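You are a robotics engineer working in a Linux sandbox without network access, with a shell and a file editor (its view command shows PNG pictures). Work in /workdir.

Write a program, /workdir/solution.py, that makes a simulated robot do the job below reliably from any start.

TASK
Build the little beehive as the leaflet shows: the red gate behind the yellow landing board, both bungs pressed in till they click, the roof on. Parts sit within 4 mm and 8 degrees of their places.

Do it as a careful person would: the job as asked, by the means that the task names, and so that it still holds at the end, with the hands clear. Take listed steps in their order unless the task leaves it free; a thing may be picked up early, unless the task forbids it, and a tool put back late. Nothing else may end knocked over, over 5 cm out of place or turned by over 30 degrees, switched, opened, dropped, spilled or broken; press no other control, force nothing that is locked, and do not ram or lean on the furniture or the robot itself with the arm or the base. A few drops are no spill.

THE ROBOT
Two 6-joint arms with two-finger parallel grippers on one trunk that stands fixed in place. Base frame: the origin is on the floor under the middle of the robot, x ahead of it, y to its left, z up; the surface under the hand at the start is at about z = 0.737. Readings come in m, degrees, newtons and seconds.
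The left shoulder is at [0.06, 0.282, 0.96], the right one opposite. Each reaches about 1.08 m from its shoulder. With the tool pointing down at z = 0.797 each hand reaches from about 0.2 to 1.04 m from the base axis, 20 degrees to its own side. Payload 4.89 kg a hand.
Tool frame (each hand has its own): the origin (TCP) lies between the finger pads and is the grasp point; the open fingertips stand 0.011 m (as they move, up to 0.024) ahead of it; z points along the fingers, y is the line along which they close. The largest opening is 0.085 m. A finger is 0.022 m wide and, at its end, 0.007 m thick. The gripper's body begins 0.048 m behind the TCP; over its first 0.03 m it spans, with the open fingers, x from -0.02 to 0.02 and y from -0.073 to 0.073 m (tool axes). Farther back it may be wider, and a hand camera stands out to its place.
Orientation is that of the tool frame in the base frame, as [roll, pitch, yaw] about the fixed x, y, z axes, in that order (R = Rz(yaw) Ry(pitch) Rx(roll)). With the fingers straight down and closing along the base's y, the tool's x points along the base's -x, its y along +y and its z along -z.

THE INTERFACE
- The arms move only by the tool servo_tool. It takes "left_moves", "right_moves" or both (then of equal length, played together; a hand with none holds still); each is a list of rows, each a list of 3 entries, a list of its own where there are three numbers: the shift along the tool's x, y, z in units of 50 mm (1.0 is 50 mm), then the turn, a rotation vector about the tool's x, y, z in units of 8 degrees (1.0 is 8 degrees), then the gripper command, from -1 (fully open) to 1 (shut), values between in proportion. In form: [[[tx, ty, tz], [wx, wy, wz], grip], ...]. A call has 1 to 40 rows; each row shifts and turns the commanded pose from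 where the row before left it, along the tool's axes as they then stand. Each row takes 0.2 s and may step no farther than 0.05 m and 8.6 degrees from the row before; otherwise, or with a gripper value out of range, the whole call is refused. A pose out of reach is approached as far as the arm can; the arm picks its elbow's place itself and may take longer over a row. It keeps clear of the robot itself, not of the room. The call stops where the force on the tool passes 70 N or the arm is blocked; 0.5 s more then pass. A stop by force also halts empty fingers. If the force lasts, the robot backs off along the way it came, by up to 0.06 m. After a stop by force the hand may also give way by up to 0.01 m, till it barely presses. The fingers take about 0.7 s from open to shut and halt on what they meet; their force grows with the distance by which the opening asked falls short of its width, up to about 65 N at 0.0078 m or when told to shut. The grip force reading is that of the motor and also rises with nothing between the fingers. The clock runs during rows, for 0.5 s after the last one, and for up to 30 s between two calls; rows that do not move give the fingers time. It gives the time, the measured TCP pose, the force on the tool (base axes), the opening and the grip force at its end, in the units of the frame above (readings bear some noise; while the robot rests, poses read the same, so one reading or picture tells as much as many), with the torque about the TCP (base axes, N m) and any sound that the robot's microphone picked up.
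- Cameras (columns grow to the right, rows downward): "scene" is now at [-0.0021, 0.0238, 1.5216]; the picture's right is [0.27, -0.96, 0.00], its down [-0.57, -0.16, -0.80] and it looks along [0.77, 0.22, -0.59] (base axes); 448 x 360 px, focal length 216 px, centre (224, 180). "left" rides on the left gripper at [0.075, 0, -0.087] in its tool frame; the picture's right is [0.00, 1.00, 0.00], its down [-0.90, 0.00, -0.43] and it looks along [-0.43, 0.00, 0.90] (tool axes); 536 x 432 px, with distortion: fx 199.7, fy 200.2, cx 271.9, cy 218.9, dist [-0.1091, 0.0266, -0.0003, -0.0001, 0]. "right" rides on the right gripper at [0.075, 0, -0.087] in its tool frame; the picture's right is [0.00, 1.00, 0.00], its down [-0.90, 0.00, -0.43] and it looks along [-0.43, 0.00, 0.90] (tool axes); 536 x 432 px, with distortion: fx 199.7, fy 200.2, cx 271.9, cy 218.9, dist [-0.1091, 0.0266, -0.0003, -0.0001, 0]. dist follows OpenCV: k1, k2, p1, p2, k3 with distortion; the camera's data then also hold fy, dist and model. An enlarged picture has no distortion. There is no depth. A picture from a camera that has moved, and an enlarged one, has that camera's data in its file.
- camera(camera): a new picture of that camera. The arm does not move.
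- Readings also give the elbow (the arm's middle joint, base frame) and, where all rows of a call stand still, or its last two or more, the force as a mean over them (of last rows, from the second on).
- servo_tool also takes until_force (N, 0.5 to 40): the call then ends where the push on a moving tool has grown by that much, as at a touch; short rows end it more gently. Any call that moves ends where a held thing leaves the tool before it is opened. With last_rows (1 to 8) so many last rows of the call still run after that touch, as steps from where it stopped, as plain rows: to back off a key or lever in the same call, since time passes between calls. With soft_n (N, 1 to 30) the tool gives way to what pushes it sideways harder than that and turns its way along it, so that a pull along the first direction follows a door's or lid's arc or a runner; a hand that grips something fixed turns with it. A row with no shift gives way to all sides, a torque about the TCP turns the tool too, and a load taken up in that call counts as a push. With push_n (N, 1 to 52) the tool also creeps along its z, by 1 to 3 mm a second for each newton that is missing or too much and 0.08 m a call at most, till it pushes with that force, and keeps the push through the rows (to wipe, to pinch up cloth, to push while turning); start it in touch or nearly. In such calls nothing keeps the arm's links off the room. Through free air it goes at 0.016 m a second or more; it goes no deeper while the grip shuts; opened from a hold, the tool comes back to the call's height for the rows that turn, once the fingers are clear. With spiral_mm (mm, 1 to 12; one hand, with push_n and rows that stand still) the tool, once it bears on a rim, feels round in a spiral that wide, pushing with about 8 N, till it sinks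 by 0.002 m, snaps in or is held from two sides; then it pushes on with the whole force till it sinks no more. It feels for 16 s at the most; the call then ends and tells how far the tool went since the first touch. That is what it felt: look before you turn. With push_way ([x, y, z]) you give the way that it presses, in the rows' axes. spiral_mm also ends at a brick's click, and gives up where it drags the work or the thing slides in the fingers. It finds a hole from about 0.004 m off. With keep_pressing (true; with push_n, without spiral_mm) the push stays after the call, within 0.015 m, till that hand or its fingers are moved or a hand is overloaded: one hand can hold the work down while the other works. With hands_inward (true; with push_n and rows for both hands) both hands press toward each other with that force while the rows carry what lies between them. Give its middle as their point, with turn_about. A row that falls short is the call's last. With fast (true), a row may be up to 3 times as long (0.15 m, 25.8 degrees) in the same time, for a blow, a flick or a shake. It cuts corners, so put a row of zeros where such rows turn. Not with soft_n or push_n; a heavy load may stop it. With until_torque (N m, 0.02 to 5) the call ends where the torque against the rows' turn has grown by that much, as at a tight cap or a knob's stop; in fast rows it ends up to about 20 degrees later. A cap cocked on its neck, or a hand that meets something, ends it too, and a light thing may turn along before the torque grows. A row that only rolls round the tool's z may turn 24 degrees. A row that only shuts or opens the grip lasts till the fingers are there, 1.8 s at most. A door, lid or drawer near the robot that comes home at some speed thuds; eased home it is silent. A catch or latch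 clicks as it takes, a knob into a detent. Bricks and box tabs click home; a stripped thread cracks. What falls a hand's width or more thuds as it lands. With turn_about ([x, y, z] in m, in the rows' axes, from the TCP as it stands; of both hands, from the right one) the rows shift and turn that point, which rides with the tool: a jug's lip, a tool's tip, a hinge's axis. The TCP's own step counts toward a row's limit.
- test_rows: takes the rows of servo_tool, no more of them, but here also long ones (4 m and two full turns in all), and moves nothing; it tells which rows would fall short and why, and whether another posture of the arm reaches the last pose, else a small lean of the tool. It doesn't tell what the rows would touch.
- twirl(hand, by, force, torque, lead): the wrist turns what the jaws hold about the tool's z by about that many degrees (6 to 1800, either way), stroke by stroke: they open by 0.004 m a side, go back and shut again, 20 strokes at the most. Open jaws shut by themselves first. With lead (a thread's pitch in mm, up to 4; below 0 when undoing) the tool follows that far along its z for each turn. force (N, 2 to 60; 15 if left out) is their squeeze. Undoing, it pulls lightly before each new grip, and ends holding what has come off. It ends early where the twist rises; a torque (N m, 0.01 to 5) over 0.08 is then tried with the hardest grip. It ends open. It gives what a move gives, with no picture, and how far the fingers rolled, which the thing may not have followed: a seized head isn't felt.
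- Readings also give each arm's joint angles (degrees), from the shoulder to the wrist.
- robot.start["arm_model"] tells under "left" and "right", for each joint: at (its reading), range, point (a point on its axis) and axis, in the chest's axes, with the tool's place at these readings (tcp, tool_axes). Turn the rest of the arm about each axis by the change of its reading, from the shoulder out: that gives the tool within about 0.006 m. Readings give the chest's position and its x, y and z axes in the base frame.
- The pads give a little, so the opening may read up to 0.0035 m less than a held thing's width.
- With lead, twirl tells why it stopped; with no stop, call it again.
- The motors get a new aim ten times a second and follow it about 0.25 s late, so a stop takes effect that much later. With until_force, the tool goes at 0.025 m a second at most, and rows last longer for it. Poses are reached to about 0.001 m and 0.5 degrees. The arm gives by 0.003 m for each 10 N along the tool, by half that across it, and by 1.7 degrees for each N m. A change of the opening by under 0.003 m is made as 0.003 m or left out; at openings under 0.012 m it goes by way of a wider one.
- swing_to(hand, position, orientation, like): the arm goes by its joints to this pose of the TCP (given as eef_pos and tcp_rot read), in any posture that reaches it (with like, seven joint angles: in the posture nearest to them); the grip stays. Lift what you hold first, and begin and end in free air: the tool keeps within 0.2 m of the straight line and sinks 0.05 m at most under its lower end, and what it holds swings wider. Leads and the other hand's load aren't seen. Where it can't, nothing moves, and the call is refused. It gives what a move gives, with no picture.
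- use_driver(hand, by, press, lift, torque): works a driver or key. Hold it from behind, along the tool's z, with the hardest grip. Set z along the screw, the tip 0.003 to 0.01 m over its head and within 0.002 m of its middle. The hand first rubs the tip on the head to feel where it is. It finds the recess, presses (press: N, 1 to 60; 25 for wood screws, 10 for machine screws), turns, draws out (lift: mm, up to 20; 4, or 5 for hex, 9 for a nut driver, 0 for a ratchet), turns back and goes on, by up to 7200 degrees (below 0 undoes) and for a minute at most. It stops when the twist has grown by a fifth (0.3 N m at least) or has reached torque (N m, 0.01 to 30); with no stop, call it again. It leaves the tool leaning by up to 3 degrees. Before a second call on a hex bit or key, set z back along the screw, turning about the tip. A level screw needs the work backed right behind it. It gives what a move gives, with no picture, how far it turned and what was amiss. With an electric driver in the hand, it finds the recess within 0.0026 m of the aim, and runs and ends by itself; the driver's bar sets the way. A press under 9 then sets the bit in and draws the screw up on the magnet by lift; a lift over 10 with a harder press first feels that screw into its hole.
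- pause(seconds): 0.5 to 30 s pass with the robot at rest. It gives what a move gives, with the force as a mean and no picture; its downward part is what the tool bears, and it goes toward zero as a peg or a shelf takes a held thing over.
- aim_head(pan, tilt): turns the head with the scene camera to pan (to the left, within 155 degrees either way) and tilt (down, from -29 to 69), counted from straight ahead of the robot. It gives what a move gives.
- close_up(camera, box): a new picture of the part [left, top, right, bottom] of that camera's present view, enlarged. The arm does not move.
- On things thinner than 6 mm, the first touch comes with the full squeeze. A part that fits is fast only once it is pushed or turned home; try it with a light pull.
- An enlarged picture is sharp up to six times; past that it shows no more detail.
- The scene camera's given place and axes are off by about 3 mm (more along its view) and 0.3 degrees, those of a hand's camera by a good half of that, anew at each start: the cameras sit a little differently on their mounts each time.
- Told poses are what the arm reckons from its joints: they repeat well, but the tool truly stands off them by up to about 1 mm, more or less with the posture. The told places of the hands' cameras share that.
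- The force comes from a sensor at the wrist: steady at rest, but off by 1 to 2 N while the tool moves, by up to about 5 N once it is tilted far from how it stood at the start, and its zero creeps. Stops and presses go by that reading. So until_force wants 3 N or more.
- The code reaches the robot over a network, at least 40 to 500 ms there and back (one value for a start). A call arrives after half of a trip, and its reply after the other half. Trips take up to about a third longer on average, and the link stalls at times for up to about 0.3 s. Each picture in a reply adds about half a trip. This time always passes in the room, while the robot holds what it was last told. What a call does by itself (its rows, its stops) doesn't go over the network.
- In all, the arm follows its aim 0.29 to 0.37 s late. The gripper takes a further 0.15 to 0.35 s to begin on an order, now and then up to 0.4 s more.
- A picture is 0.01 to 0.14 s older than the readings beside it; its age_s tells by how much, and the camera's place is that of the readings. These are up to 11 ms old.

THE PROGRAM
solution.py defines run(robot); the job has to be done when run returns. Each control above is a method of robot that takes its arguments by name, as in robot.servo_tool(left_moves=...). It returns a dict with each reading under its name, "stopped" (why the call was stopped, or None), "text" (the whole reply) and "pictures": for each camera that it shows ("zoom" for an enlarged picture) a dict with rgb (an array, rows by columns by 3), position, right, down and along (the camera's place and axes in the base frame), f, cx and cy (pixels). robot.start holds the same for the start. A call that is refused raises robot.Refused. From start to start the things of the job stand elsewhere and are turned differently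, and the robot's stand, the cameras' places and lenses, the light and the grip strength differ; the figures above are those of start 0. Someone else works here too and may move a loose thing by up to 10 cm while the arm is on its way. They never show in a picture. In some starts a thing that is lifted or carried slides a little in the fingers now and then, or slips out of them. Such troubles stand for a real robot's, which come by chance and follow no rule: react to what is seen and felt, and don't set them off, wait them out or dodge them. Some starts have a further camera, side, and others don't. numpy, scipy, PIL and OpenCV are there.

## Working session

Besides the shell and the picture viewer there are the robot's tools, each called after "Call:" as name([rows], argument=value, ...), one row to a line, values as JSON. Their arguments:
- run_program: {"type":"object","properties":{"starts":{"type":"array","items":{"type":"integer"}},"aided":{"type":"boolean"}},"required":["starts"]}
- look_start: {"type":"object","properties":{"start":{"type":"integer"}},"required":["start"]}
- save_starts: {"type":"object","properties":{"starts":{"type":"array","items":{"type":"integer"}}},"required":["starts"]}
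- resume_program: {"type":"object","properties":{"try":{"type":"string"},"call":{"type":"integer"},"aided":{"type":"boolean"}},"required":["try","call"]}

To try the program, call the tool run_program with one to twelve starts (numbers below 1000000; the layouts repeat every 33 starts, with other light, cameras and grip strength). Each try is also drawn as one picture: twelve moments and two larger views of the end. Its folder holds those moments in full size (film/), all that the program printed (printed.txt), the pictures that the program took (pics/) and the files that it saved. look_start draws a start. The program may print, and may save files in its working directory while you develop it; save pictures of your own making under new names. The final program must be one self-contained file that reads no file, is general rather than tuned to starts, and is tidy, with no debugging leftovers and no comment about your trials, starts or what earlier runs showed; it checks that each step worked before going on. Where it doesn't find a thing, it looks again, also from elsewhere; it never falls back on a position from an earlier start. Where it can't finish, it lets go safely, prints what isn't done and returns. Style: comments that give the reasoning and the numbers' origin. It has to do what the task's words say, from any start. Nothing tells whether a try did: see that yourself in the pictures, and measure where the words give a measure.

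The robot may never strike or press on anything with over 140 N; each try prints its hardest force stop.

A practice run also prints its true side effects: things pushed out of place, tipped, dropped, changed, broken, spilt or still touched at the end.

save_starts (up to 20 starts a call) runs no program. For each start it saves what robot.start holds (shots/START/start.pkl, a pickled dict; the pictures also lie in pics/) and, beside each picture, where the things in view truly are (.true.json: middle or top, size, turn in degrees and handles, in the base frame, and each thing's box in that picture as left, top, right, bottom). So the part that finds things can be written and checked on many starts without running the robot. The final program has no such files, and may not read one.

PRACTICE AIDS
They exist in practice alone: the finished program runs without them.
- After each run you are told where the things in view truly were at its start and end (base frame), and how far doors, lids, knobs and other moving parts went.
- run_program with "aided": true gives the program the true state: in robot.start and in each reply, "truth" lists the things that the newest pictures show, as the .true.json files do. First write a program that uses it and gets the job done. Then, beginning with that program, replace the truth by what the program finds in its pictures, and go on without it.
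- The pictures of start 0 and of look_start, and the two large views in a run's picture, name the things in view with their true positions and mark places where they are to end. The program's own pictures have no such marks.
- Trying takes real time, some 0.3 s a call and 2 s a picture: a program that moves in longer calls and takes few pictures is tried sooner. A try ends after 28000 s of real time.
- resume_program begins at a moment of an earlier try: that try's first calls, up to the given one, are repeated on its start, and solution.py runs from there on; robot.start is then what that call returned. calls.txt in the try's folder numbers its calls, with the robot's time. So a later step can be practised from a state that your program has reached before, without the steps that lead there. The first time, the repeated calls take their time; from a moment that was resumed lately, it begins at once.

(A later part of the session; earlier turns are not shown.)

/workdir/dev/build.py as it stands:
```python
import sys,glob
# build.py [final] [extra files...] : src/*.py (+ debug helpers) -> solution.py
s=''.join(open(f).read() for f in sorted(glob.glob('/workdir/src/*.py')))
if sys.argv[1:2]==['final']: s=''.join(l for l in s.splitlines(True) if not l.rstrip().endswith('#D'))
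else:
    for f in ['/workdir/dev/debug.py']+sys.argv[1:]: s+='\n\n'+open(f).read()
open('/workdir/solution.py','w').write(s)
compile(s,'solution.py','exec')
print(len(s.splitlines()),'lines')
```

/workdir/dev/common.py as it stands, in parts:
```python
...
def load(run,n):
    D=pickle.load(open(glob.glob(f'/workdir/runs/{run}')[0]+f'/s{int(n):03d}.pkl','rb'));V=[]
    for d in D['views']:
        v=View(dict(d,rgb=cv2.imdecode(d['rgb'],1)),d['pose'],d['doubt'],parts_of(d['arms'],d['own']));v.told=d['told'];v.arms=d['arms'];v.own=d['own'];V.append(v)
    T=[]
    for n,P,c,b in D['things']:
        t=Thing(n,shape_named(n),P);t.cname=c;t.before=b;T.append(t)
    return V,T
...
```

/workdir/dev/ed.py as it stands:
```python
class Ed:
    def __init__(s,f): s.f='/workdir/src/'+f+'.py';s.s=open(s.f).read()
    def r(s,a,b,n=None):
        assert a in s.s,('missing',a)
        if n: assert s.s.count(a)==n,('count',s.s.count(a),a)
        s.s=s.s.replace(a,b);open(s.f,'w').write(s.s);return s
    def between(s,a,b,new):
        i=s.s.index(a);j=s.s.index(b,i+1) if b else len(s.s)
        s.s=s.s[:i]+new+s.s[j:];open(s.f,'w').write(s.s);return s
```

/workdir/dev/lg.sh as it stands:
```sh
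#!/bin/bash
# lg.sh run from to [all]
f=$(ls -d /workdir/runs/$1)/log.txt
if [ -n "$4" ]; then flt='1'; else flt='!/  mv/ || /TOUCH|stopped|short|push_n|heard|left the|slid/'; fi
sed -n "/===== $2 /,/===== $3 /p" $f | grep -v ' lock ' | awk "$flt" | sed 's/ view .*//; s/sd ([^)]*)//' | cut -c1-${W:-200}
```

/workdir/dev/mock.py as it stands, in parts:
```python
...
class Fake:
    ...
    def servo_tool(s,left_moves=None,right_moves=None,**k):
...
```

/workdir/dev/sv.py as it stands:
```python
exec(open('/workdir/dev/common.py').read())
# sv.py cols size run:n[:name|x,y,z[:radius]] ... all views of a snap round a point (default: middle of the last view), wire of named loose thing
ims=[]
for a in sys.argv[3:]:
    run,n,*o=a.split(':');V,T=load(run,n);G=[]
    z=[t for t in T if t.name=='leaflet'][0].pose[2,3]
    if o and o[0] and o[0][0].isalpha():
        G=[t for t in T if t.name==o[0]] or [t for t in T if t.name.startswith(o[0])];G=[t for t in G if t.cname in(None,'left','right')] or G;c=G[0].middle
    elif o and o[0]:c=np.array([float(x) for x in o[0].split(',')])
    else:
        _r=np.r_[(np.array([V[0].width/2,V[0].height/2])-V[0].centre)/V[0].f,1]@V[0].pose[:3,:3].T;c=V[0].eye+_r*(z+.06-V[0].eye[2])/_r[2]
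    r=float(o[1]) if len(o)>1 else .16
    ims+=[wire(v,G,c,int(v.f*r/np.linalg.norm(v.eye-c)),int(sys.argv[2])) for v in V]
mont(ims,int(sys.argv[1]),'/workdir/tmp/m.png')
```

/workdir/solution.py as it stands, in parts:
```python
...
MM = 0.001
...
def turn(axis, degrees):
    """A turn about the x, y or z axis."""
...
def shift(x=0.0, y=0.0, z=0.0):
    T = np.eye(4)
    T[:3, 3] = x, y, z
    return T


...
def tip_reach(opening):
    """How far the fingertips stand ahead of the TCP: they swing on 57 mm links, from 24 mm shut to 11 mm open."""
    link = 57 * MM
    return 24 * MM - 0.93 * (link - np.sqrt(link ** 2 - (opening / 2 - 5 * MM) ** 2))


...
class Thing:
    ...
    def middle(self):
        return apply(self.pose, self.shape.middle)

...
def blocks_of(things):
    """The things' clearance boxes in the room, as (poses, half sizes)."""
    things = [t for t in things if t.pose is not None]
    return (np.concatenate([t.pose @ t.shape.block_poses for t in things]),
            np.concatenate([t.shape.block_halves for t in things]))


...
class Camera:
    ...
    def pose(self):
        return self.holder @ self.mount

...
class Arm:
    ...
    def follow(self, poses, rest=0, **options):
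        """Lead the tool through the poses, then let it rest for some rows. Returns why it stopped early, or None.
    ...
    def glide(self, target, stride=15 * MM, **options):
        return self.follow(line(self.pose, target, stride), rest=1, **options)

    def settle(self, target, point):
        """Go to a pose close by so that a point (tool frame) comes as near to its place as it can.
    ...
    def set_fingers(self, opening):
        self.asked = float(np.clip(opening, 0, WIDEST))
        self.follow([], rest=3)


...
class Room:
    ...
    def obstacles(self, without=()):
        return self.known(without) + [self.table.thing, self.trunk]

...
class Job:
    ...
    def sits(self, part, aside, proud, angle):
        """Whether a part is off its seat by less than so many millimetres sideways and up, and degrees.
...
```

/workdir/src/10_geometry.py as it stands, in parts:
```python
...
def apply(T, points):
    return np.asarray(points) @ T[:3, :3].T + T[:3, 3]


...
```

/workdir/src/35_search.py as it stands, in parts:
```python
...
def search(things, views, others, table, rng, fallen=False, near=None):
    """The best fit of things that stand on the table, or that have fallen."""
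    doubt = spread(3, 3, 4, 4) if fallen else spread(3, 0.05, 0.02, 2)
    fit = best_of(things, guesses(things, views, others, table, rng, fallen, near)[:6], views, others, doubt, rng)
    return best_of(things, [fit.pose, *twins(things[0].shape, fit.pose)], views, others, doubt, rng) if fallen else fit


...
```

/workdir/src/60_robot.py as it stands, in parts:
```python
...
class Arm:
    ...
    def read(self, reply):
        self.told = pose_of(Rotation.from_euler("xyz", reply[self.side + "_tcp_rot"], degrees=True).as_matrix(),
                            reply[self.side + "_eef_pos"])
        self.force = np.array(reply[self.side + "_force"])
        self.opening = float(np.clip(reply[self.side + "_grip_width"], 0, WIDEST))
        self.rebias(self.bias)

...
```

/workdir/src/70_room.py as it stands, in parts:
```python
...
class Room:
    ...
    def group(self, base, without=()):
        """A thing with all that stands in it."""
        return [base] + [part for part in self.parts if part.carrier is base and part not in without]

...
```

```bash
cd /workdir && python3 - <<'EOF'
import glob,re,collections,numpy as np
for f in sorted(glob.glob('runs/01[6-9]_*/log.txt')+glob.glob('runs/02*/log.txt')):
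    name=None;cur=[];out=[]
    for l in open(f):
        m=re.search(r'===== \d+ (.*)',l)
        if m:name=m.group(1)
        if name!='bung':continue
        m=re.search(r"mv (\w) \d+ \{'(push_n|until_force)': (\d+)\} \[(.*?)\].*F \[(.*?)\] w 0",l)
        if m:cur.append((m.group(1),int(m.group(3)),np.array(m.group(4).split(),float),np.array(m.group(5).split(),float),'snap' in l))
        elif cur and 'seated' in l:
            out.append((cur,l[l.rindex('['):].strip()));cur=[]
    for cur,s in out[:3]:
        if len(cur)<2:continue
        lat=max(np.hypot(*c[3][:2])/c[3][2] for c in cur[1:])
        sh=np.array([60,420 if cur[0][0]=='l' else -420])
        if lat>0.2 or not cur[-1][4]:print(f.split('/')[1],cur[0][0],'r',round(np.linalg.norm(cur[0][2][:2]-sh)),'N',cur[-1][1],cur[-1][4],'lat',round(lat,2),'drift',(cur[-1][2]-cur[0][2]).round(1),s)
        else:print('.',end='')
EOF
sed -n 1,60p dev/debug.py
```

```text
.016_start40 l r 783 N 42 True lat 0.21 drift [-0.3  0.  -7.2] [783|95] seated (-0.5 0.3 0.6 | -0.44 0.02 0.26)
....016_start46 l r 804 N 22 True lat 0.21 drift [-0.4 -0.2 -5.2] [672|75] seated (0.9 -0.2 0.5 | 3.16 -1.70 1.38)
..016_start47 l r 974 N 52 True lat 0.31 drift [-1.8  0.7 -7.6] [883|104] seated (0.1 0.1 -0.3 | 0.61 -0.94 -0.65)
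.016_start48 l r 923 N 42 True lat 0.43 drift [-1.2  0.2 -7.1] [735|88] seated (-0.3 0.8 0.1 | -1.05 -0.56 0.20)
016_start67 l r 683 N 32 True lat 0.24 drift [-1.1 -0.1 -7. ] [609|85] seated (0.3 -0.2 -0.3 | 0.22 0.50 -0.11)
....016_start71 l r 929 N 32 True lat 0.31 drift [-0.7  0.7 -6.1] [678|86] seated (-0.4 -0.5 0.2 | 0.03 -0.99 -2.56)
...016_start83 l r 935 N 42 True lat 0.35 drift [-0.9  0.2 -6.3] [681|88] seated (-0.4 0.1 0.1 | -0.24 -0.28 0.40)
016_start85 l r 694 N 42 True lat 0.22 drift [-0.9 -0.4 -7.3] [907|113] seated (-0.5 -0.6 0.2 | 0.28 -0.09 -1.12)
016_start85 l r 748 N 32 True lat 0.4 drift [-0.7 -0.4 -6.7] [968|117] seated (-0.3 -0.1 -0.1 | 0.87 0.37 2.97)
.018_start101 l r 732 N 22 True lat 0.23 drift [-0.5 -0.2 -5.4] [1094|162] seated (-1.2 0.9 -0.1 | -0.26 -1.33 -1.38)
.018_start103 l r 624 N 42 True lat 0.21 drift [-0.5 -0.1 -6.6] [1029|159] seated (-0.4 0.0 -0.5 | 0.03 -0.51 3.16)
..018_start110 l r 772 N 32 True lat 0.2 drift [-0.3  0.2 -6.1] [1069|152] seated (-0.2 -0.6 0.7 | -2.17 0.21 1.08)
.018_start117 l r 676 N 32 True lat 0.21 drift [-0.1  0.  -6.2] [832|99] seated (-0.3 0.4 -0.0 | 1.36 1.08 0.73)
018_start117 l r 807 N 42 True lat 0.23 drift [-0.7  0.2 -7.3] [897|103] seated (-0.3 0.3 -0.1 | 1.39 0.63 -0.05)
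018_start99 l r 755 N 32 True lat 0.26 drift [-0.1  0.9 -6.8] [1161|167] seated (0.5 1.0 0.6 | 0.11 0.07 -0.18)
018_start99 l r 805 N 32 True lat 0.23 drift [ 0.  -0.7 -6.9] [1217|171] seated (0.5 1.1 0.3 | 0.31 0.26 0.94)
.019_start134 l r 858 N 32 True lat 0.2 drift [-0.7  0.  -5.9] [1110|133] seated (0.5 0.3 0.1 | -0.16 0.16 -0.60)
019_start134 l r 731 N 22 True lat 0.27 drift [-0.5  0.  -5.9] [1235|147] seated (0.6 -0.5 0.1 | -0.77 -0.53 1.84)
.019_start136 l r 624 N 42 True lat 0.25 drift [-0.8  0.  -7. ] [1051|139] seated (-0.9 -0.3 -1.0 | 0.75 -1.51 -3.80)
019_start138 l r 715 N 22 True lat 0.39 drift [ 0.3 -0.6 -5.8] [1119|156] seated (-0.0 0.5 -0.3 | 0.21 0.48 0.97)
019_start138 l r 762 N 32 True lat 0.32 drift [-0.3 -0.3 -6.9] [1172|161] seated (-0.3 -1.3 0.4 | 0.57 0.93 0.95)
019_start143 l r 771 N 42 True lat 0.22 drift [-0.7  0.2 -7.6] [853|106] seated (0.4 -0.5 0.2 | 1.97 -0.34 1.47)
019_start143 l r 815 N 32 True lat 0.21 drift [-0.3 -0.4 -6.5] [910|111] seated (0.9 0.3 -0.2 | -0.65 0.31 -1.38)
023_start122 l r 879 N 32 True lat 0.23 drift [-0.9 -0.1 -6.6] [ 0.35 -0.07  1.81]
.....023_start56 l r 881 N 32 True lat 0.31 drift [-0.5  0.3 -7. ] [ 0.27 -0.01  1.98]
..023_start57 l r 804 N 22 True lat 0.23 drift [-0.5 -0.3 -5.1] [ 0.88 -0.09  1.42]
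....023_start89 l r 891 N 22 True lat 0.32 drift [-0.2  1.1 -5.3] [1.04 1.1  3.03]
.024_start10 l r 825 N 22 True lat 0.21 drift [-0.1 -0.1 -5.2] [0.38 0.2  1.3 ]
..024_start3 l r 820 N 32 True lat 0.2 drift [-0.1 -0.1 -7. ] [ 0.2  -0.01  1.3 ]
024_start56 l r 884 N 32 True lat 0.32 drift [-0.8 -0.1 -6.8] [0.46 0.21 2.01]
.024_start89 l r 881 N 22 True lat 0.31 drift [ 0.5  1.4 -5.3] [0.99 1.02 3.46]
.025_start170 l r 856 N 42 True lat 0.2 drift [-0.4  0.1 -7.4] [0.42 0.17 0.53]
025_start170 l r 928 N 52 False lat 0.49 drift [-3.6  2.3 -5.6] [ 3.97  3.2  12.14]
025_start170 l r 925 N 52 False lat 0.29 drift [-0.3  0.1 -0.9] [ 3.71  3.02 12.  ]
...025_start175 l r 773 N 32 True lat 0.22 drift [-0.6  0.2 -6.9] [0.56 0.11 1.66]
025_start177 l r 827 N 42 True lat 0.3 drift [-0.2  0.3 -7.7] [ 0.16 -0.57  1.69]
.025_start179 l r 830 N 32 True lat 0.21 drift [-0.1 -0.1 -6.2] [ 1.24 -1.11  1.3 ]
025_start179 l r 928 N 22 True lat 0.41 drift [-1.2  0.2 -6. ] [ 0.18 -0.03  2.09]
025_start186 l r 832 N 32 True lat 0.26 drift [-0.3  0.2 -6.8] [ 0.34 -0.08  1.41]
025_start186 l r 815 N 42 True lat 0.21 drift [-0.4 -0.2 -7.4] [ 0.73 -0.09  2.31]
.025_start187 l r 800 N 42 True lat 0.21 drift [-0.5  0.4 -7. ] [0.24 0.02 2.42]
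..import time as _time, pickle as _pickle
np.set_printoptions(precision=2,suppress=True,linewidth=200)
_LOG=[None,0,0,_time.process_time(),0.0]
def note(*a):
    if _LOG[0] is None:_LOG[0]=open('log.txt','w')
    print(f'[{_LOG[4]:.0f}|{_time.process_time()-_LOG[3]:.0f}]',*a,file=_LOG[0]);_LOG[0].flush()
def six(s): return '('+' '.join(f'{v*1000:.1f}' for v in s[:3])+' | '+' '.join(f'{v:.2f}' for v in np.degrees(s[3:]))+')'
def describe(G): return 'tcp '+' '.join(f'{v*1000:.0f}' for v in G[:3,3])+' z '+' '.join(f'{v:.1f}' for v in G[:3,2])+' x '+' '.join(f'{v:.0f}' for v in G[:3,0])
def moved(arm,poses,n,options,r):
    _LOG[4]=r['t']
    extra=[l for l in r['text'].split('\n') if l and not l.startswith(('t:','left_','right_','chest','head','stops so','left joints','right joints'))]
    err=six(step_between(poses[-1],arm.pose,arm.pose[:3,3])) if len(poses) else ''
    note('  mv',arm.side[0],n,{k:v for k,v in options.items() if k!='push_way'} or '',(arm.pose[:3,3]*1000).round(1),err,'F',arm.force,'w',round(arm.opening*1000,1),(r['stopped'] or '').replace('the force on the tool changed by as much as was asked','TOUCH')[:150],' / '.join(extra)[:300])
def _draw(view,things):
    im=np.ascontiguousarray(view.rgb[:,:,::-1].astype(np.uint8))
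    for o in outlines(things,[view],()):
        m,tr=o.match(0.0007)
        for p,n,b,t in zip(o.pixels,o.normals,o.border,tr):
            if b:
                d=np.array([n[1],-n[0]])*1.5
                cv2.line(im,tuple(((p-d)*16).astype(int).tolist()),tuple(((p+d)*16).astype(int).tolist()),(0,255,0) if t>0.25 else (255,0,255),1,cv2.LINE_AA,4)
    return im
def snap(name,views,things):
    _LOG[1]+=1
    D=dict(views=[dict(rgb=cv2.imencode('.png',v.rgb.astype(np.uint8))[1],f=v.f,cx=v.centre[0]+.5,cy=v.centre[1]+.5,pose=v.pose,told=v.told,doubt=v.doubt,arms=getattr(v,'arms',None),own=getattr(v,'own',None)) for v in views],
      things=[(t.name,t.pose,getattr(t.carrier,'name',getattr(t.carrier,'side',None)),getattr(t,'before',None)) for t in things])
    _pickle.dump(D,open(f's{_LOG[1]:03d}.pkl','wb'))
    note('snap',_LOG[1],name)
    return _LOG[1]
def studied(room,arms,part,base,views,shares,cov):
    P=part.pose;foot=apply(P,(0,0,part.shape.low[2]))
    J=np.zeros((6,len(cov)))
    def jac(piv):
        A=np.eye(6);r=foot-piv;A[:3,3:]=-np.array([[0,-r[2],r[1]],[r[2],0,-r[0]],[-r[1],r[0],0]]);return A
    J[:,:6]=jac(part.middle)
    if base:J[:,6:12]=-jac(base.middle)
    R=np.kron(np.eye(2),P[:3,:3].T);sd=np.sqrt(np.diag(R@J@cov@J.T@R.T))
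    o=[]
    for a,v in zip(arms,views):
        if a.held is part:o+=['dhold',six(step_between(a.hold,inverse(v.pose@inverse(a.camera.mount))@P,np.zeros(3)))]
    if not o:o=['dpart',six(step_between(part.before,P,part.middle))]
    if base:o+=['dbase',six(step_between(base.before,base.pose,base.middle))]
    snap(' '.join(['study',part.name,str(np.array(shares)),'sd',six(sd),*o,'view',six(step_between(views[0].told,views[0].pose,views[0].eye))]),views,room.known())
```

```bash
cd /workdir && python3 dev/sv.py 4 330 025_start170:71:0.922,0.077,0.9:0.04 025_start170:72:0.922,0.077,0.9:0.06 025_start170:74:0.922,0.077,0.9:0.04; python3 - <<'EOF'
exec(open('/workdir/dev/common.py').read())
np.set_printoptions(precision=3,suppress=True)
for n in (67,71,72):
    V,T=load('025_start170',n)
    print(n,[ (P[:3,3],P[:3,2],P[:3,0]) for P,w in V[0].arms][0],[apply(t.pose,(0,0,.02)) for t in T if t.name=='bung'])
EOF
cat src/40_reach.py
```

```text
67 (array([0.895, 0.224, 0.961]), array([-0.001, -0.004, -1.   ]), array([-0.966, -0.259,  0.002])) [array([0.893, 0.224, 0.899]), array([0.758, 0.184, 0.765])]
71 (array([0.917, 0.081, 0.967]), array([ 0.199, -0.137, -0.97 ]), array([-0.8  ,  0.55 , -0.242])) [array([0.893, 0.225, 0.899]), array([0.921, 0.077, 0.906])]
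72 (array([0.925, 0.077, 0.961]), array([ 0.221, -0.131, -0.966]), array([-0.838,  0.482, -0.257])) [array([0.895, 0.225, 0.898]), array([0.918, 0.079, 0.902])]


# ----------------------------------------------------------------------------
# Clearance between boxes and balls
# ----------------------------------------------------------------------------

FAR = 0.06  # larger gaps are not told apart


def blocks_of(things):
    """The things' clearance boxes in the room, as (poses, half sizes)."""
    things = [t for t in things if t.pose is not None]
    return (np.concatenate([t.pose @ t.shape.block_poses for t in things]),
            np.concatenate([t.shape.block_halves for t in things]))


def point_gaps(points, blocks):
    """Distances from points (..., 3) to each box."""
    poses, halves = blocks
    axes = poses[:, :3, :3].transpose(1, 0, 2).reshape(3, -1)
    origins = np.einsum("mi,mij->mj", poses[:, :3, 3], poses[:, :3, :3])
    local = (points @ axes).reshape(*points.shape[:-1], len(poses), 3) - origins
    beyond = np.maximum(np.abs(local) - halves, 0)
    return np.sqrt(dots(beyond, beyond))


def shape_gaps(shape, poses, blocks, far=FAR):
    """For each pose of a shape, its least gap to the boxes (by separating axes; below 0 they overlap)."""
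    own = poses[:, None] @ shape.block_poses
    radii = np.linalg.norm(shape.block_halves, axis=1)
    n, k, m = np.nonzero(point_gaps(own[..., :3, 3], blocks) - radii[:, None] < far)
    A, B, a, b = own[n, k], blocks[0][m], shape.block_halves[k], blocks[1][m]
    C = A[:, :3, :3].transpose(0, 2, 1) @ B[:, :3, :3]
    t = np.einsum("nij,ni->nj", A[:, :3, :3], B[:, :3, 3] - A[:, :3, 3])
    size = np.abs(C)
    gaps = np.maximum((np.abs(t) - a - np.einsum("nij,nj->ni", size, b)).max(1, initial=-1),
                      (np.abs(np.einsum("ni,nij->nj", t, C)) - b - np.einsum("nij,ni->nj", size, a)).max(1, initial=-1))
    for i, j in itertools.product(range(3), range(3)):
        i1, i2, j1, j2 = (i + 1) % 3, (i + 2) % 3, (j + 1) % 3, (j + 2) % 3
        length = np.sqrt(np.maximum(1 - C[:, i, j] ** 2, 1e-6))
        gap = (np.abs(t[:, i2] * C[:, i1, j] - t[:, i1] * C[:, i2, j]) - a[:, i1] * size[:, i2, j]
               - a[:, i2] * size[:, i1, j] - b[:, j1] * size[:, i, j2] - b[:, j2] * size[:, i, j1]) / length
        gaps = np.where(length > 0.05, np.maximum(gaps, gap), gaps)
    least = np.full(len(poses), far)
    np.minimum.at(least, n, gaps)
    return least


# ----------------------------------------------------------------------------
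# The arm's geometry
# ----------------------------------------------------------------------------

class Linkage:
    """Closed-form kinematics of one arm, for the posture that it starts in (elbow up).

    A stance is (heading, out, height, pitch, bend, roll): the heading of the
    arm's plane, the first wrist joint's place in that plane, and the three
    wrist angles, in radians and metres. The way between two stances that are
    within the limits is within them too. Lengths are those of the arm model.
    """

    UPPER, FORE, WRIST, TOOL = 0.425, 0.392, 0.1, 0.242
    LONGEST = 0.803  # the elbow stays 21 degrees short of straight, where it still moves precisely

    def __init__(self, base):
        self.base = np.array(base)
        self.aside = -0.134 * np.sign(base[1])

    @staticmethod
    def _axes(heading_):
        zero = np.zeros_like(heading_)
        return (np.stack([np.cos(heading_), np.sin(heading_), zero], -1),
                np.stack([-np.sin(heading_), np.cos(heading_), zero], -1))

    def stances(self, poses):
        x, z = poses[..., :3, 0], poses[..., :3, 2]
        wrist = poses[..., :3, 3] - self.TOOL * z - self.base
        distance = np.maximum(np.hypot(wrist[..., 0], wrist[..., 1]), 0.135)
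        heading_ = np.arctan2(wrist[..., 1], wrist[..., 0]) - np.arcsin(self.aside / distance)
        out, side = self._axes(heading_)
        link = unit(np.cross(z, side))
        joint = wrist - self.WRIST * link
        return np.stack([heading_, dots(joint, out), joint[..., 2], np.arctan2(link[..., 2], dots(link, out)),
                         np.arcsin(np.clip(dots(z, side), -1, 1)),
                         np.arctan2(dots(np.cross(-link, x), z), dots(-link, x))], -1)

    def _frames(self, stances):
        heading_, reach, height, pitch, bend, roll = (stances[..., i, None] for i in range(6))
        out, side = self._axes(heading_[..., 0])
        link = np.cos(pitch) * out + np.sin(pitch) * UP
        z = np.cos(bend) * np.cross(side, link) + np.sin(bend) * side
        x = -np.cos(roll) * link - np.sin(roll) * np.cross(z, link)
        return out, side, self.base + reach * out + height * UP, link, x, z

    def poses(self, stances):
        _, side, joint, link, x, z = self._frames(stances)
        T = np.zeros(stances.shape[:-1] + (4, 4))
        T[..., :3, :] = np.stack([x, np.cross(z, x), z,
                                  joint + self.aside * side + self.WRIST * link + self.TOOL * z], -1)
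        T[..., 3, 3] = 1
        return T

    def allows(self, stances, spare=0.0):
        """Whether stances keep off the joints' ends and the wrist's singularity, with `spare` metres of reach."""
        heading_, reach, height, pitch, bend, roll = np.moveaxis(stances, -1, 0)
        length = np.hypot(reach, height)
        return ((np.abs(heading_) < 1.7) & (reach > 0.1) & (length > 0.25) & (length < self.LONGEST - spare)
                & (pitch > -1.4) & (pitch < 2.0) & (np.abs(bend) < 1.25)
                & (np.abs(roll) < np.radians(172) - 10 * spare))

    def reaches(self, poses, spare=0.0):
        return self.allows(self.stances(poses), spare)

    def links(self, poses):
        """The arm's links as (one end, other end, radius)."""
        stances = self.stances(poses)
        out, side, joint, link, _, z = self._frames(stances)
        reach, height = stances[..., 1, None], stances[..., 2, None]
        length = np.hypot(reach, height)
        cos = (self.UPPER ** 2 + length ** 2 - self.FORE ** 2) / (2 * self.UPPER * length)
        rise = np.arctan2(height, reach) + np.arccos(np.clip(cos, -1, 1))
        elbow = self.base + self.UPPER * (np.cos(rise) * out + np.sin(rise) * UP)
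        aside = self.aside * side
        wrist = joint + aside + self.WRIST * link
        return [(self.base + aside, elbow + aside, 0.06), (elbow, joint, 0.05),
                (joint - 0.15 * aside, joint + aside, 0.044), (joint + aside - 0.025 * link, wrist, 0.044),
                (wrist - 0.025 * z, wrist + 0.09 * z, 0.044)]

    def balls(self, poses):
        """The links as strings of balls: (middles, radii)."""
        middles, radii = [], []
        for (a, b, radius), count in zip(self.links(poses), (7, 9, 5, 4, 4)):
            middles += [a + (b - a) * t for t in np.linspace(0, 1, count)]
            radii += [1.1 * radius] * count
        return np.stack(middles, -2), np.array(radii)

    def link_gaps(self, poses, blocks):
        """For each tool pose, the least gap of forearm and wrist to the boxes, less 10 mm for their rough shapes."""
        middles, radii = self.balls(poses)
        return (point_gaps(middles[:, 7:], blocks) - radii[7:, None]).min((1, 2)) - 10 * MM

    def gaps(self, poses, opening, blocks):
        return np.minimum(self.link_gaps(poses, blocks), shape_gaps(hand_shape(round(opening / MM)), poses, blocks))
```

View /workdir/tmp/m.png

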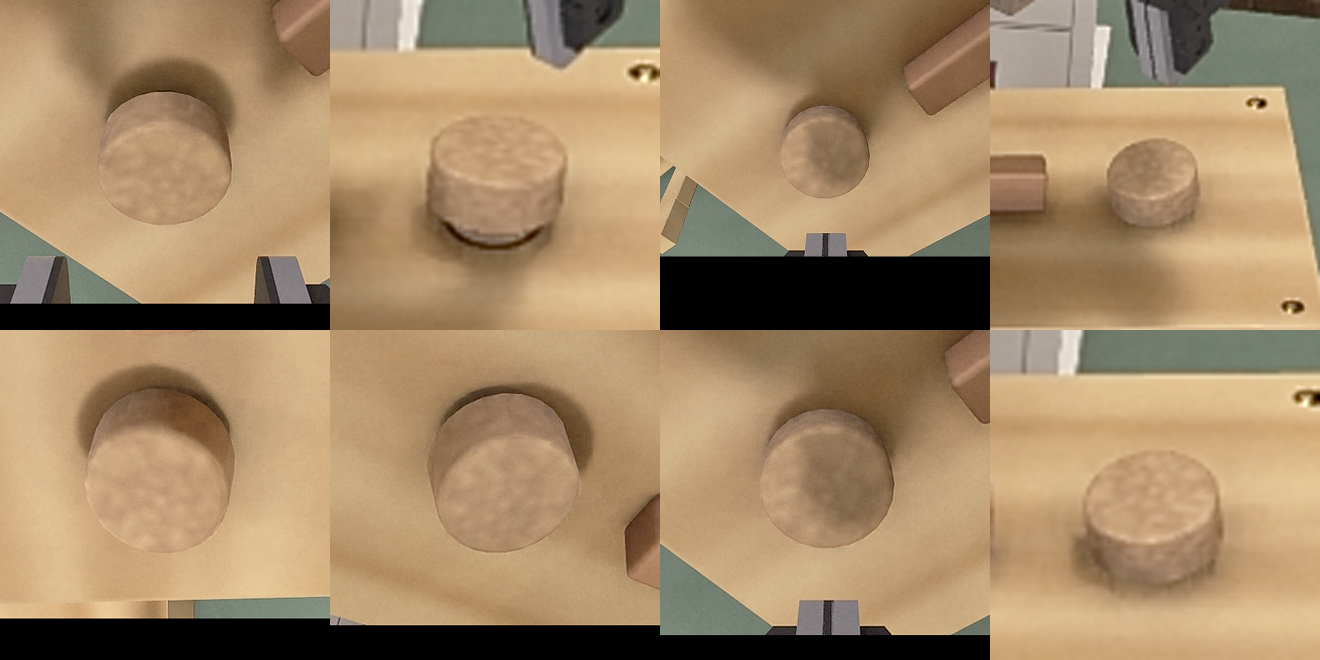

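```bash
cd /workdir && awk '$2>707 && $2<744' runs/025_start170/calls.txt | tr '\n' ';'; ls dev; grep -n "mv l" runs/025_start170/log.txt | awk -F'[[|]' '$2>=710 && $2<=738' | cut -c1-140
```

```text
382 708.0 s servo_tool;383 709.1 s servo_tool;384 710.2 s servo_tool;385 712.5 s servo_tool;386 714.2 s servo_tool;387 716.3 s servo_tool;388 716.6 s close_up;389 716.8 s close_up;390 719.3 s servo_tool;391 720.6 s servo_tool;392 723.9 s servo_tool;393 726.0 s servo_tool;394 728.1 s servo_tool;395 730.2 s servo_tool;396 732.3 s servo_tool;397 734.4 s servo_tool;398 735.9 s servo_tool;399 737.4 s servo_tool;400 737.6 s close_up;401 737.8 s close_up;402 742.2 s servo_tool;403 742.3 s close_up;404 742.4 s close_up;build.py
common.py
debug.py
dims.py
dims2.py
drops.py
ed.py
faces.py
fall.py
fl.sh
ft.py
lay.py
lg.sh
mini.py
mock.py
mv.py
pp.py
presses.py
reach.py
show.py
slips.py
st.py
stock.py
sv.py
t_dbg.py
t_roof.py
t_search.py
tools.py
upto.py
w.py
x_collect.py
565:[710|96]   mv l 2  [916.   80.9 927.7] (0.2 -0.2 0.4 | -0.00 0.00 -0.00) F [-1.4  0.   0.5] w 32.0  
567:[712|96]   mv l 10 {'until_force': 5} [916.4  80.9 920.7] (0.4 -0.0 5.7 | 0.00 -0.00 -0.00) F [-1.2  0.   1.1] w 32.0 stopped in row 9 (
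569:[714|96]   mv l 3  [916.4  80.9 920.7]  F [-1.2  0.1  0.7] w 35.2  
570:[716|96]   mv l 7  [915.8  80.9 966.1] (-0.6 0.0 0.4 | -0.00 0.00 -0.00) F [-1.1  0.   0.6] w 35.2  
576:[719|98]   mv l 3  [922.1  76.9 950.1] (-0.3 0.3 -0.5 | -0.21 0.08 0.19) F [-1.   0.3  0.9] w 0.0  
577:[721|98]   mv l 3  [922.2  76.9 950.3]  F [-1.2  0.2  0.7] w 0.0  
578:[724|98]   mv l 13 {'until_force': 4} [922.   76.9 931.4] (-0.4 0.3 3.8 | 0.32 0.23 0.09) F [-1.5 -0.3  2.3] w 0.0 stopped in row 13 (le
579:[726|98]   mv l 7 {'push_n': 12} [921.6  77.6 929.8] (-0.4 0.7 -1.6 | -0.05 -0.09 -0.00) F [-4.1  1.1 11.2] w 0.0  
580:[728|98]   mv l 7 {'push_n': 22} [920.2  78.4 927.4] (-0.4 0.8 -2.4 | 0.13 0.04 0.03) F [-9.6  4.2 21.6] w 0.0  
581:[730|98]   mv l 7 {'push_n': 32} [918.7  79.2 925.9] (0.5 -0.2 -1.5 | -0.13 -0.62 0.05) F [-5.7  3.1 32.2] w 0.0  
582:[732|98]   mv l 7 {'push_n': 42} [918.6  79.2 925.8] (0.9 -1.0 -0.1 | -0.15 -0.26 -0.00) F [-5.1  0.9 42.6] w 0.0  
583:[734|98]   mv l 7 {'push_n': 52} [918.4  79.2 925.8] (0.8 -0.0 0.0 | -0.03 -0.44 -0.05) F [-4.5  1.6 52.1] w 0.0  
584:[736|98]   mv l 4  [920.9  76.8 926.9] (-2.2 0.4 -33.7 | 0.30 1.16 0.07) F [-1.   0.5  1.7] w 0.0  
585:[737|98]   mv l 4  [923.6  76.6 960.3] (1.2 -0.0 -0.3 | -0.03 0.20 0.02) F [-1.4 -0.2  0. ] w 0.0  
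```

```bash
cd /workdir && cat > dev/x_press.py <<'EOF'
import numpy as np
from scipy.spatial.transform import Rotation as Ro
np.set_printoptions(precision=1,suppress=True)
def run(robot):
    S=[robot.start]
    def R():return Ro.from_euler('xyz',S[0]['left_tcp_rot'],degrees=True).as_matrix()
    def go(d,n=1,rest=1,grip=1,**k):
        S[0]=robot.servo_tool(left_moves=[[(np.array(d)/1000/n@R()/.05).tolist(),[0,0,0],grip]]*n+[[[0,0,0],[0,0,0],grip]]*rest,**k)
    F=lambda:np.array(S[0]['left_force']);T=lambda:np.array(S[0]['left_wrist_torque'])
    out=R()[:,2]*[1,1,0];out/=np.linalg.norm(out)
    if not HELD:
        go(np.rint(out*OFF),rest=3)
    else: go([0,0,0],rest=3)
    F0,T0=F(),T()
    if not HELD: go([0,0,-30],15,until_force=4)
    P0=np.array(S[0]['left_eef_pos'])*1000;print(P0)
    for f in FORCES:
        e=np.clip(np.rint(EASE*(F()-F0)[:2]),-2,2)
        go([*e,0],rest=6,push_n=f,push_way=(-R()[2]).tolist())
        f_,t=F()-F0,(T()-T0)*1000;z=-25.3 if not HELD else -14
        r=np.array([(z*f_[0]-t[1])/f_[2],(t[0]+z*f_[1])/f_[2],z])
        print(f,np.array(S[0]['left_eef_pos'])*1000-P0,'F',f_,'contact(tool)',r@R(),'snap' in S[0]['text'])
        if 'snap' in S[0]['text']:break
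    if HELD:go([0,0,0],rest=3,grip=0.1)
    go([0,0,20],4,grip=.1 if HELD else 1);go([0,0,20],4,grip=.1 if HELD else 1)
EOF
(echo "OFF,EASE,HELD,FORCES=3,0.25,0,(12,22,32,42,52)"; cat dev/x_press.py) > solution.py
```

```text
(no output)
```

Call:
resume_program(try="025_start170", call=391)

```text
start 170: the program ran to its end; ended at 737 s after 8 calls; force stops 0; side effects: none; picture: runs/026_start170/film.png
truly, at the start (base frame, m): hive floor middle [0.906, 0.151, 0.816], turned -96.0 degrees; end wall middle [0.73, -0.062, 0.81], turned -85.0 degrees; end wall middle [0.742, -0.198, 0.81], turned -85.0 degrees; plain long wall middle [0.691, -0.134, 0.81], turned -85.0 degrees; numbered long wall middle [0.643, -0.139, 0.81], turned -85.0 degrees; entrance gate middle [0.667, 0.071, 0.798], turned -105.0 degrees; wax frame middle [0.889, -0.064, 0.822], turned -81.0 degrees; wax frame middle [0.894, -0.098, 0.822], turned -81.0 degrees; wax frame middle [0.9, -0.131, 0.822], turned -81.0 degrees; wax frame middle [0.905, -0.165, 0.822], turned -81.0 degrees; wax frame middle [0.911, -0.199, 0.822], turned -81.0 degrees; queen excluder middle [0.916, -0.23, 0.816], turned -81.0 degrees; syrup feeder middle [0.923, -0.27, 0.822], turned -81.0 degrees; crown board middle [0.71, 0.418, 0.757], turned -90.0 degrees; hive roof middle [0.907, 0.473, 0.786], turned -89.0 degrees; cork bung middle [0.76, 0.185, 0.755], turned -97.0 degrees
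truly, at the end (base frame, m): hive floor middle [0.894, 0.148, 0.816], turned -79.0 degrees; end wall middle [0.888, 0.263, 0.82], turned -169.0 degrees; end wall middle [0.929, 0.038, 0.82], turned 11.0 degrees; plain long wall middle [0.968, 0.163, 0.82], turned -79.0 degrees; numbered long wall middle [0.845, 0.14, 0.82], turned -79.0 degrees; entrance gate middle [0.825, 0.177, 0.808], turned -79.0 degrees; wax frame middle [0.892, 0.237, 0.828], turned -79.0 degrees; wax frame middle [0.897, 0.207, 0.828], turned -79.0 degrees; wax frame middle [0.904, 0.177, 0.828], turned -79.0 degrees; wax frame middle [0.91, 0.146, 0.828], turned -79.0 degrees; wax frame middle [0.914, 0.116, 0.828], turned -80.0 degrees; queen excluder middle [0.921, 0.095, 0.822], turned -79.0 degrees; syrup feeder middle [0.923, 0.072, 0.828], turned -79.0 degrees; crown board middle [0.91, 0.151, 0.89], turned 101.0 degrees; hive roof middle [0.907, 0.473, 0.786], turned -89.0 degrees; cork bung middle [0.923, 0.077, 0.889], turned -101.0 degrees
[926.5  75.7 931.7]
12 [ 0.4  0.  -0.9] F [ 0.   0.1 10.9] contact(tool) [12.1 -1.3 22.9] False
22 [ 0.3  0.1 -1.7] F [-0.8  0.3 22. ] contact(tool) [12.7 -0.2 22.7] False
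32 [ 0.6 -0.1 -3.6] F [ 0.2 -0.2 32.2] contact(tool) [12.3  2.4 22.8] False
42 [-0.8  0.2 -7.9] F [-5.2  2.6 41.4] contact(tool) [13.7  1.2 22.4] True
```

```bash
cd /workdir && sed -i "s/e=np.clip(np.rint(EASE\*(F()-F0)\[:2\]),-2,2)/e=np.clip(np.rint((EASE*(F()-F0)-K*(np.array(S[0]['left_eef_pos'])*1000-P0))[:2]),-2,2)/" dev/x_press.py && (echo "OFF,EASE,K,HELD,FORCES=0,0.25,2,0,(12,22,32,42,52)"; cat dev/x_press.py) > solution.py
```

```text
(no output)
```

Call:
resume_program(try="025_start170", call=391)

```text
start 170: the program ran to its end; ended at 737 s after 8 calls; force stops 0; side effects: none; picture: runs/027_start170/film.png
truly, at the start (base frame, m): hive floor middle [0.906, 0.151, 0.816], turned -96.0 degrees; end wall middle [0.73, -0.062, 0.81], turned -85.0 degrees; end wall middle [0.742, -0.198, 0.81], turned -85.0 degrees; plain long wall middle [0.691, -0.134, 0.81], turned -85.0 degrees; numbered long wall middle [0.643, -0.139, 0.81], turned -85.0 degrees; entrance gate middle [0.667, 0.071, 0.798], turned -105.0 degrees; wax frame middle [0.889, -0.064, 0.822], turned -81.0 degrees; wax frame middle [0.894, -0.098, 0.822], turned -81.0 degrees; wax frame middle [0.9, -0.131, 0.822], turned -81.0 degrees; wax frame middle [0.905, -0.165, 0.822], turned -81.0 degrees; wax frame middle [0.911, -0.199, 0.822], turned -81.0 degrees; queen excluder middle [0.916, -0.23, 0.816], turned -81.0 degrees; syrup feeder middle [0.923, -0.27, 0.822], turned -81.0 degrees; crown board middle [0.71, 0.418, 0.757], turned -90.0 degrees; hive roof middle [0.907, 0.473, 0.786], turned -89.0 degrees; cork bung middle [0.76, 0.185, 0.755], turned -97.0 degrees
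truly, at the end (base frame, m): hive floor middle [0.894, 0.148, 0.816], turned -79.0 degrees; end wall middle [0.929, 0.038, 0.82], turned 11.0 degrees; numbered long wall middle [0.845, 0.14, 0.82], turned -79.0 degrees; entrance gate middle [0.825, 0.177, 0.808], turned -79.0 degrees; crown board middle [0.91, 0.151, 0.89], turned 101.0 degrees; hive roof middle [0.907, 0.473, 0.786], turned -89.0 degrees; cork bung middle [0.923, 0.077, 0.889], turned -101.0 degrees; cork bung middle [0.896, 0.225, 0.889], turned -149.0 degrees; frame stand middle [0.906, -0.171, 0.806], turned -81.0 degrees; gate holder middle [0.676, 0.068, 0.763], turned -105.0 degrees; leaflet middle [1.164, 0.333, 0.877], turned -87.0 degrees; wall rack middle [0.691, -0.134, 0.757], turned -85.0 degrees
[923.4  77.4 931.8]
12 [-0.5  0.2 -1.2] F [-4.3  2.6 10.9] contact(tool) [11.  -3.2 23.2] False
22 [-1.1  0.9 -2.2] F [-6.6  4.4 20.7] contact(tool) [12.6  0.9 22.8] False
32 [-0.6  0.  -4. ] F [-7.   5.  30.7] contact(tool) [12.  -0.5 22.9] False
42 [-0.7  0.2 -7.8] F [-7.   1.3 40.5] contact(tool) [11.4 -0.6 23.1] True
```

```bash
cd /workdir && (echo "OFF,EASE,K,HELD,FORCES=6,0.25,0,0,(12,22,32,42,52)"; sed 's/go(\[0,0,-30\],15/go([0,0,-40],20/' dev/x_press.py) > solution.py
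```

```text
(no output)
```

Call:
resume_program(try="025_start170", call=399)

```text
start 170: the program ran to its end; ended at 755 s after 8 calls; force stops 0; side effects: none; picture: runs/028_start170/film.png
truly, at the start (base frame, m): hive floor middle [0.906, 0.151, 0.816], turned -96.0 degrees; end wall middle [0.73, -0.062, 0.81], turned -85.0 degrees; end wall middle [0.742, -0.198, 0.81], turned -85.0 degrees; plain long wall middle [0.691, -0.134, 0.81], turned -85.0 degrees; numbered long wall middle [0.643, -0.139, 0.81], turned -85.0 degrees; entrance gate middle [0.667, 0.071, 0.798], turned -105.0 degrees; wax frame middle [0.889, -0.064, 0.822], turned -81.0 degrees; wax frame middle [0.894, -0.098, 0.822], turned -81.0 degrees; wax frame middle [0.9, -0.131, 0.822], turned -81.0 degrees; wax frame middle [0.905, -0.165, 0.822], turned -81.0 degrees; wax frame middle [0.911, -0.199, 0.822], turned -81.0 degrees; queen excluder middle [0.916, -0.23, 0.816], turned -81.0 degrees; syrup feeder middle [0.923, -0.27, 0.822], turned -81.0 degrees; crown board middle [0.71, 0.418, 0.757], turned -90.0 degrees; hive roof middle [0.907, 0.473, 0.786], turned -89.0 degrees; cork bung middle [0.76, 0.185, 0.755], turned -97.0 degrees
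truly, at the end (base frame, m): hive floor middle [0.894, 0.148, 0.816], turned -79.0 degrees; end wall middle [0.929, 0.038, 0.82], turned 11.0 degrees; numbered long wall middle [0.845, 0.14, 0.82], turned -79.0 degrees; entrance gate middle [0.825, 0.177, 0.808], turned -79.0 degrees; crown board middle [0.908, 0.151, 0.89], turned 100.0 degrees; hive roof middle [0.907, 0.473, 0.786], turned -89.0 degrees; cork bung middle [0.921, 0.077, 0.889], turned -101.0 degrees; cork bung middle [0.895, 0.225, 0.889], turned -150.0 degrees; frame stand middle [0.906, -0.171, 0.806], turned -81.0 degrees; gate holder middle [0.676, 0.068, 0.763], turned -105.0 degrees; leaflet middle [1.164, 0.333, 0.877], turned -87.0 degrees; wall rack middle [0.691, -0.134, 0.757], turned -85.0 degrees
[929.8  73.7 929.4]
12 [-0.1  0.  -0.2] F [-0.9 -0.1 10.9] contact(tool) [ 9.9  4.7 23.5] False
22 [-0.1  0.  -0.4] F [-0.8 -0.1 20.6] contact(tool) [11.1  2.  23.2] False
32 [ 0.7 -0.7 -1.1] F [ 0.8  0.3 30.9] contact(tool) [10.3 -0.5 23.4] False
42 [ 1.8 -1.7 -5.4] F [ 4.5 -2.9 40.1] contact(tool) [10.3 -2.1 23.3] True
```

```bash
cd /workdir && cat > tmp/e17.py <<'EOF'
exec(open('/workdir/dev/ed.py').read())
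e=Ed('50_grasps')
e.r('''turns=tuple(range(0, 360, 30)), passable=False, tight=True),''',
'''turns=tuple(range(0, 360, 30)), passable=False, tight=True, spots=[(0, 0), *half_way_out]),''')
e.r('''
    def by_handle(''','''    half_way_out = [8 * turn("z", angle)[:2, 0] for angle in range(0, 360, 30)]  # on a bung's cap

    def by_handle(''')
e=Ed('80_planner')
e.between('''        """The arm and tool pose with which shut fingertips''','''        blocks = blocks_of(self.room.obstacles([part]))
        for lean''','''        """The arm and tool pose with which shut fingertips stand most nearly upright on a part.

        One that is cocked by over 5 degrees (a slope of 0.09) is pressed on its high side.
        """
        spots = part.kind.spots
        top = apply(part.pose, spots[np.argmax(spots @ part.pose[2, :3] - 0.09 * np.hypot(*spots[:, :2].T))])
''')
e.r('# Leaning pads touch with a corner, 8 mm from their middle.','# Leaning pads touch with a corner, half of their 22 mm width from their middle.')
e.r('np.sign(lean) * 8 * MM, 0, -tip_reach(0))','np.sign(lean) * 11 * MM, 0, -tip_reach(0))')
e=Ed('90_job')
e.r('self.sits(part, 4, 12, 30)','self.sits(part, 6, 12, 30)')
e.between('''        arm.set_fingers(0)
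        idle = arm.force''','''            arm.follow([shift(*ease)''','''        arm.set_fingers(0)
        arm.settle(shift(z=20 * MM) @ target, (0, 0, tip_reach(0)))
        idle = arm.force
        arm.glide(shift(z=-23 * MM) @ arm.pose, 2 * MM, until_force=4)
        touch = arm.pose[:3, 3]
        too_high = touch[2] - target[2, 3] > 4 * MM
        for force in () if too_high else forces:
            # Under load the arm bends askew, by about 0.25 mm for each newton sideways, and would tip a bung over.
            # That is eased off; but where the fingertips have wandered, the bung is tipping and is steered back.
            ease = np.clip(np.rint(0.25 * (arm.force - idle) - 2 * (arm.pose[:3, 3] - touch) / MM), -2, 2)[:2] * MM
''')
EOF
python3 tmp/e17.py && python3 dev/build.py final && awk 'length>120' solution.py; sed -n '/def press(self/,/^def run/p' solution.py; sed -n '/def pressing/,/def resting/p' solution.py
grep -B7 -A8 "SETBACK the crown" runs/025_start174/log.txt | grep -v "search\|lock" | cut -c1-170; grep -A8 "SETBACK the bung" runs/025_start177/log.txt | grep find | cut -c1-150;  W=140 dev/lg.sh 025_start188 11 12 | grep -E "route|lowered|seated|push_n|SETBACK|entry"
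```

```text
2694 lines
    def press(self, part, forces):
        """Press on a part with shut fingertips, harder and harder till it clicks. Returns whether it did."""
        part.presses += 1
        arm, target = self.planner.pressing(part, self.free_arms(part.middle)[0])
        self.park(self.body.other(arm))
        arm.asked, clicks = 0, self.body.clicks
        self.travel(arm, shift(z=20 * MM) @ target)
        arm.set_fingers(0)
        arm.settle(shift(z=20 * MM) @ target, (0, 0, tip_reach(0)))
        idle = arm.force
        arm.glide(shift(z=-23 * MM) @ arm.pose, 2 * MM, until_force=4)
        touch = arm.pose[:3, 3]
        too_high = touch[2] - target[2, 3] > 4 * MM
        for force in () if too_high else forces:
            # Under load the arm bends askew, by about 0.25 mm for each newton sideways, and would tip a bung over.
            # That is eased off; but where the fingertips have wandered, the bung is tipping and is steered back.
            ease = np.clip(np.rint(0.25 * (arm.force - idle) - 2 * (arm.pose[:3, 3] - touch) / MM), -2, 2)[:2] * MM
            arm.follow([shift(*ease) @ arm.pose], rest=6, push_n=force, push_way=(-UP @ arm.told[:3, :3]).tolist())
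            if self.body.clicks > clicks:
                break
        for _ in range(2):  # the first move mostly unbends the arm
            arm.glide(shift(z=HOVER) @ target)
        if too_high:
            part.fallen = True
            raise Setback(f"the {part.name} feels higher than it looks", part)
        return self.body.clicks > clicks


def run(robot):
    def pressing(self, part, near):
        """The arm and tool pose with which shut fingertips stand most nearly upright on a part.

        One that is cocked by over 5 degrees (a slope of 0.09) is pressed on its high side.
        """
        spots = part.kind.spots
        top = apply(part.pose, spots[np.argmax(spots @ part.pose[2, :3] - 0.09 * np.hypot(*spots[:, :2].T))])
        blocks = blocks_of(self.room.obstacles([part]))
        for lean, arm in itertools.product(range(0, 61, 5), (near, self.body.other(near))):
            # Leaning pads touch with a corner, half of their 22 mm width from their middle.
            poses = np.array([shift(*top) @ turn("z", yaw) @ turn("y", 180 - side * lean)
                              @ shift(-side * np.sign(lean) * 11 * MM, 0, -tip_reach(0))
                              for yaw in range(0, 360, 15) for side in SIGNS])
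            poses = poses[arm.linkage.reaches(poses, 6 * MM) & arm.linkage.reaches(shift(z=HOVER) @ poses)]
            poses = poses[arm.linkage.gaps(shift(z=4 * MM) @ poses, 0, blocks) > 3 * MM] if len(poses) else poses
            if len(poses):
                return arm, min(poses, key=lambda pose: apart(arm.pose, pose)[1])
        raise Setback(f"no arm can press on the {part.name}")

    def resting_places(self, arm, reserved):
[686|82]   mv l 2  [696.9 521.2 814.7] (-0.0 -0.2 0.2 | 0.22 0.29 -0.15) F [ 0.7 -0.6  0.5] w 38.0  
[688|82]   mv l 2  [696.8 521.2 814.7] (-0.1 -0.2 0.2 | 0.26 -0.21 0.35) F [ 0.8 -1.   0.5] w 38.0  
[689|82]   mv l 2  [696.8 521.3 814.8] (-0.1 -0.1 0.3 | -0.26 -0.35 -0.15) F [ 0.4 -1.1  0.4] w 38.0  
[691|82]   mv l 4 {'until_force': 5} [696.9 521.2 782.4] (-0.1 0.0 -0.4 | 0.00 -0.00 0.00) F [ 0.4 -0.8  0.7] w 38.0  
[693|82]   mv l 3  [696.9 521.2 782.4]  F [ 0.3 -0.9  0.8] w 0.0  
[695|82]   mv l 3  [696.9 521.2 782.4]  F [ 0.5 -0.6  0.7] w 38.0  
[697|82]   mv l 5  [697.3 521.6 831.8] (0.4 0.2 -0.7 | 0.30 0.08 -0.15) F [ 0.9 -0.8 -0.6] w 38.0  
[697|82] SETBACK the crown board was missed by the fingers
[700|82]   mv l 13  [ 500.8  550.6 1171.1] (0.8 0.7 1.1 | -0.26 0.15 -0.04) F [ 0.8 -1.   0.9] w 38.0  
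[700|82] snap 61 stock
[700|83] still crown board 0.04 1.18
[700|84] find crown board True 0.72  None [715.99 456.4  760.92] [-0.  0.  1.]
[700|84] snap 62 stock
[700|84] route crown board 0.64 [('left', 'tcp -0 0 33 z 0.0 -0.0 -1.0 x 1 0 0')]
[689|94] find bung True 0.89  None [660.78 182.09 745.57] [0. 0. 1.]
[518|70] route feeder 2.0 [('right', 'tcp 0 -16 13 z 0.0 0.7 -0.7 x 0 -1 -1')]
[546|73] off at entry (0.4 -0.6 0.1 | -0.11 -0.07 -0.07)
[553|73] lowered to 18.8 drop 11.500000000000002
[554|73] lowered to 18.8 drop 11.500000000000002
[564|75] off at entry (0.0 -0.0 0.1 | 0.11 0.10 0.03)
[572|75] lowered to 11.5 drop 11.500000000000002
[575|77] seated (-0.6 3.7 5.1 | -0.37 0.12 0.94) [4.43 5.72 0.85]
[586|79] seated (0.9 0.5 10.6 | -1.50 0.43 2.37) [ 2.53 11.21  2.6 ]
[597|83] seated (1.0 0.7 10.8 | -1.62 0.15 2.31) [ 2.51 11.27  2.7 ]
[609|83]   mv l 7 {'push_n': 10} [893.7 208.9 902.6] (0.4 0.1 -0.1 | 0.14 -0.28 -0.00) F [-1.3 -0.1 10.2] w 0.0  
[612|84] seated (1.8 0.8 10.2 | -1.41 -1.13 2.29) [ 2.08 10.4   2.55]
[616|86] seated (1.9 0.5 10.4 | -1.63 -1.04 2.37) [ 2.19 10.75  2.67]
[627|89] seated (1.9 0.5 10.4 | -1.70 -1.13 2.41) [ 2.47 10.95  2.75]
[627|89] SETBACK the feeder does not sit right
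[639|91] seated (2.0 0.4 10.2 | -1.54 -1.31 2.20) [ 1.78 10.3   2.52]
[643|93] seated (2.3 0.4 10.2 | -1.61 -1.49 2.34) [ 2.2  10.54  2.73]
[649|96] seated (2.3 0.6 10.4 | -1.56 -1.64 2.30) [ 2.19 10.5   2.59]
[661|96]   mv l 7 {'push_n': 10} [894.6 209.2 902.1] (0.6 0.0 -0.2 | 0.08 -0.29 0.00) F [-1.2  0.2 10.2] w 0.0  
[664|98] seated (2.0 0.6 10.3 | -1.58 -1.38 2.35) [ 2.13 10.57  2.74]
[668|99] seated (2.1 0.6 10.2 | -1.47 -1.52 2.29) [ 1.97 10.48  2.63]
[678|102] seated (1.9 0.6 10.4 | -1.64 -1.17 2.43) [ 2.32 10.75  2.83]
[678|102] route feeder 1.9 [('left', 'tcp 0 -2 15 z 0.0 -0.3 -1.0 x 0 1 -0')]
[720|107] off at entry (-0.2 0.0 -0.2 | -0.06 0.38 -0.39)
[728|107] lowered to 8.9 drop 10.000000000000002
[732|109] seated (-0.2 0.3 -0.5 | 0.28 0.18 -0.11) [ 0.25 -0.12  0.51]
[747|109]   mv l 7 {'push_n': 10} [897.4 199.7 889.3] (0.2 -0.0 -0.1 | -0.04 -0.14 0.01) F [-1.4 -0.3 10. ] w 0.0  
[750|110] seated (0.3 0.4 -0.4 | 0.01 -0.91 -0.10) [ 0.44 -0.18  0.29]
```

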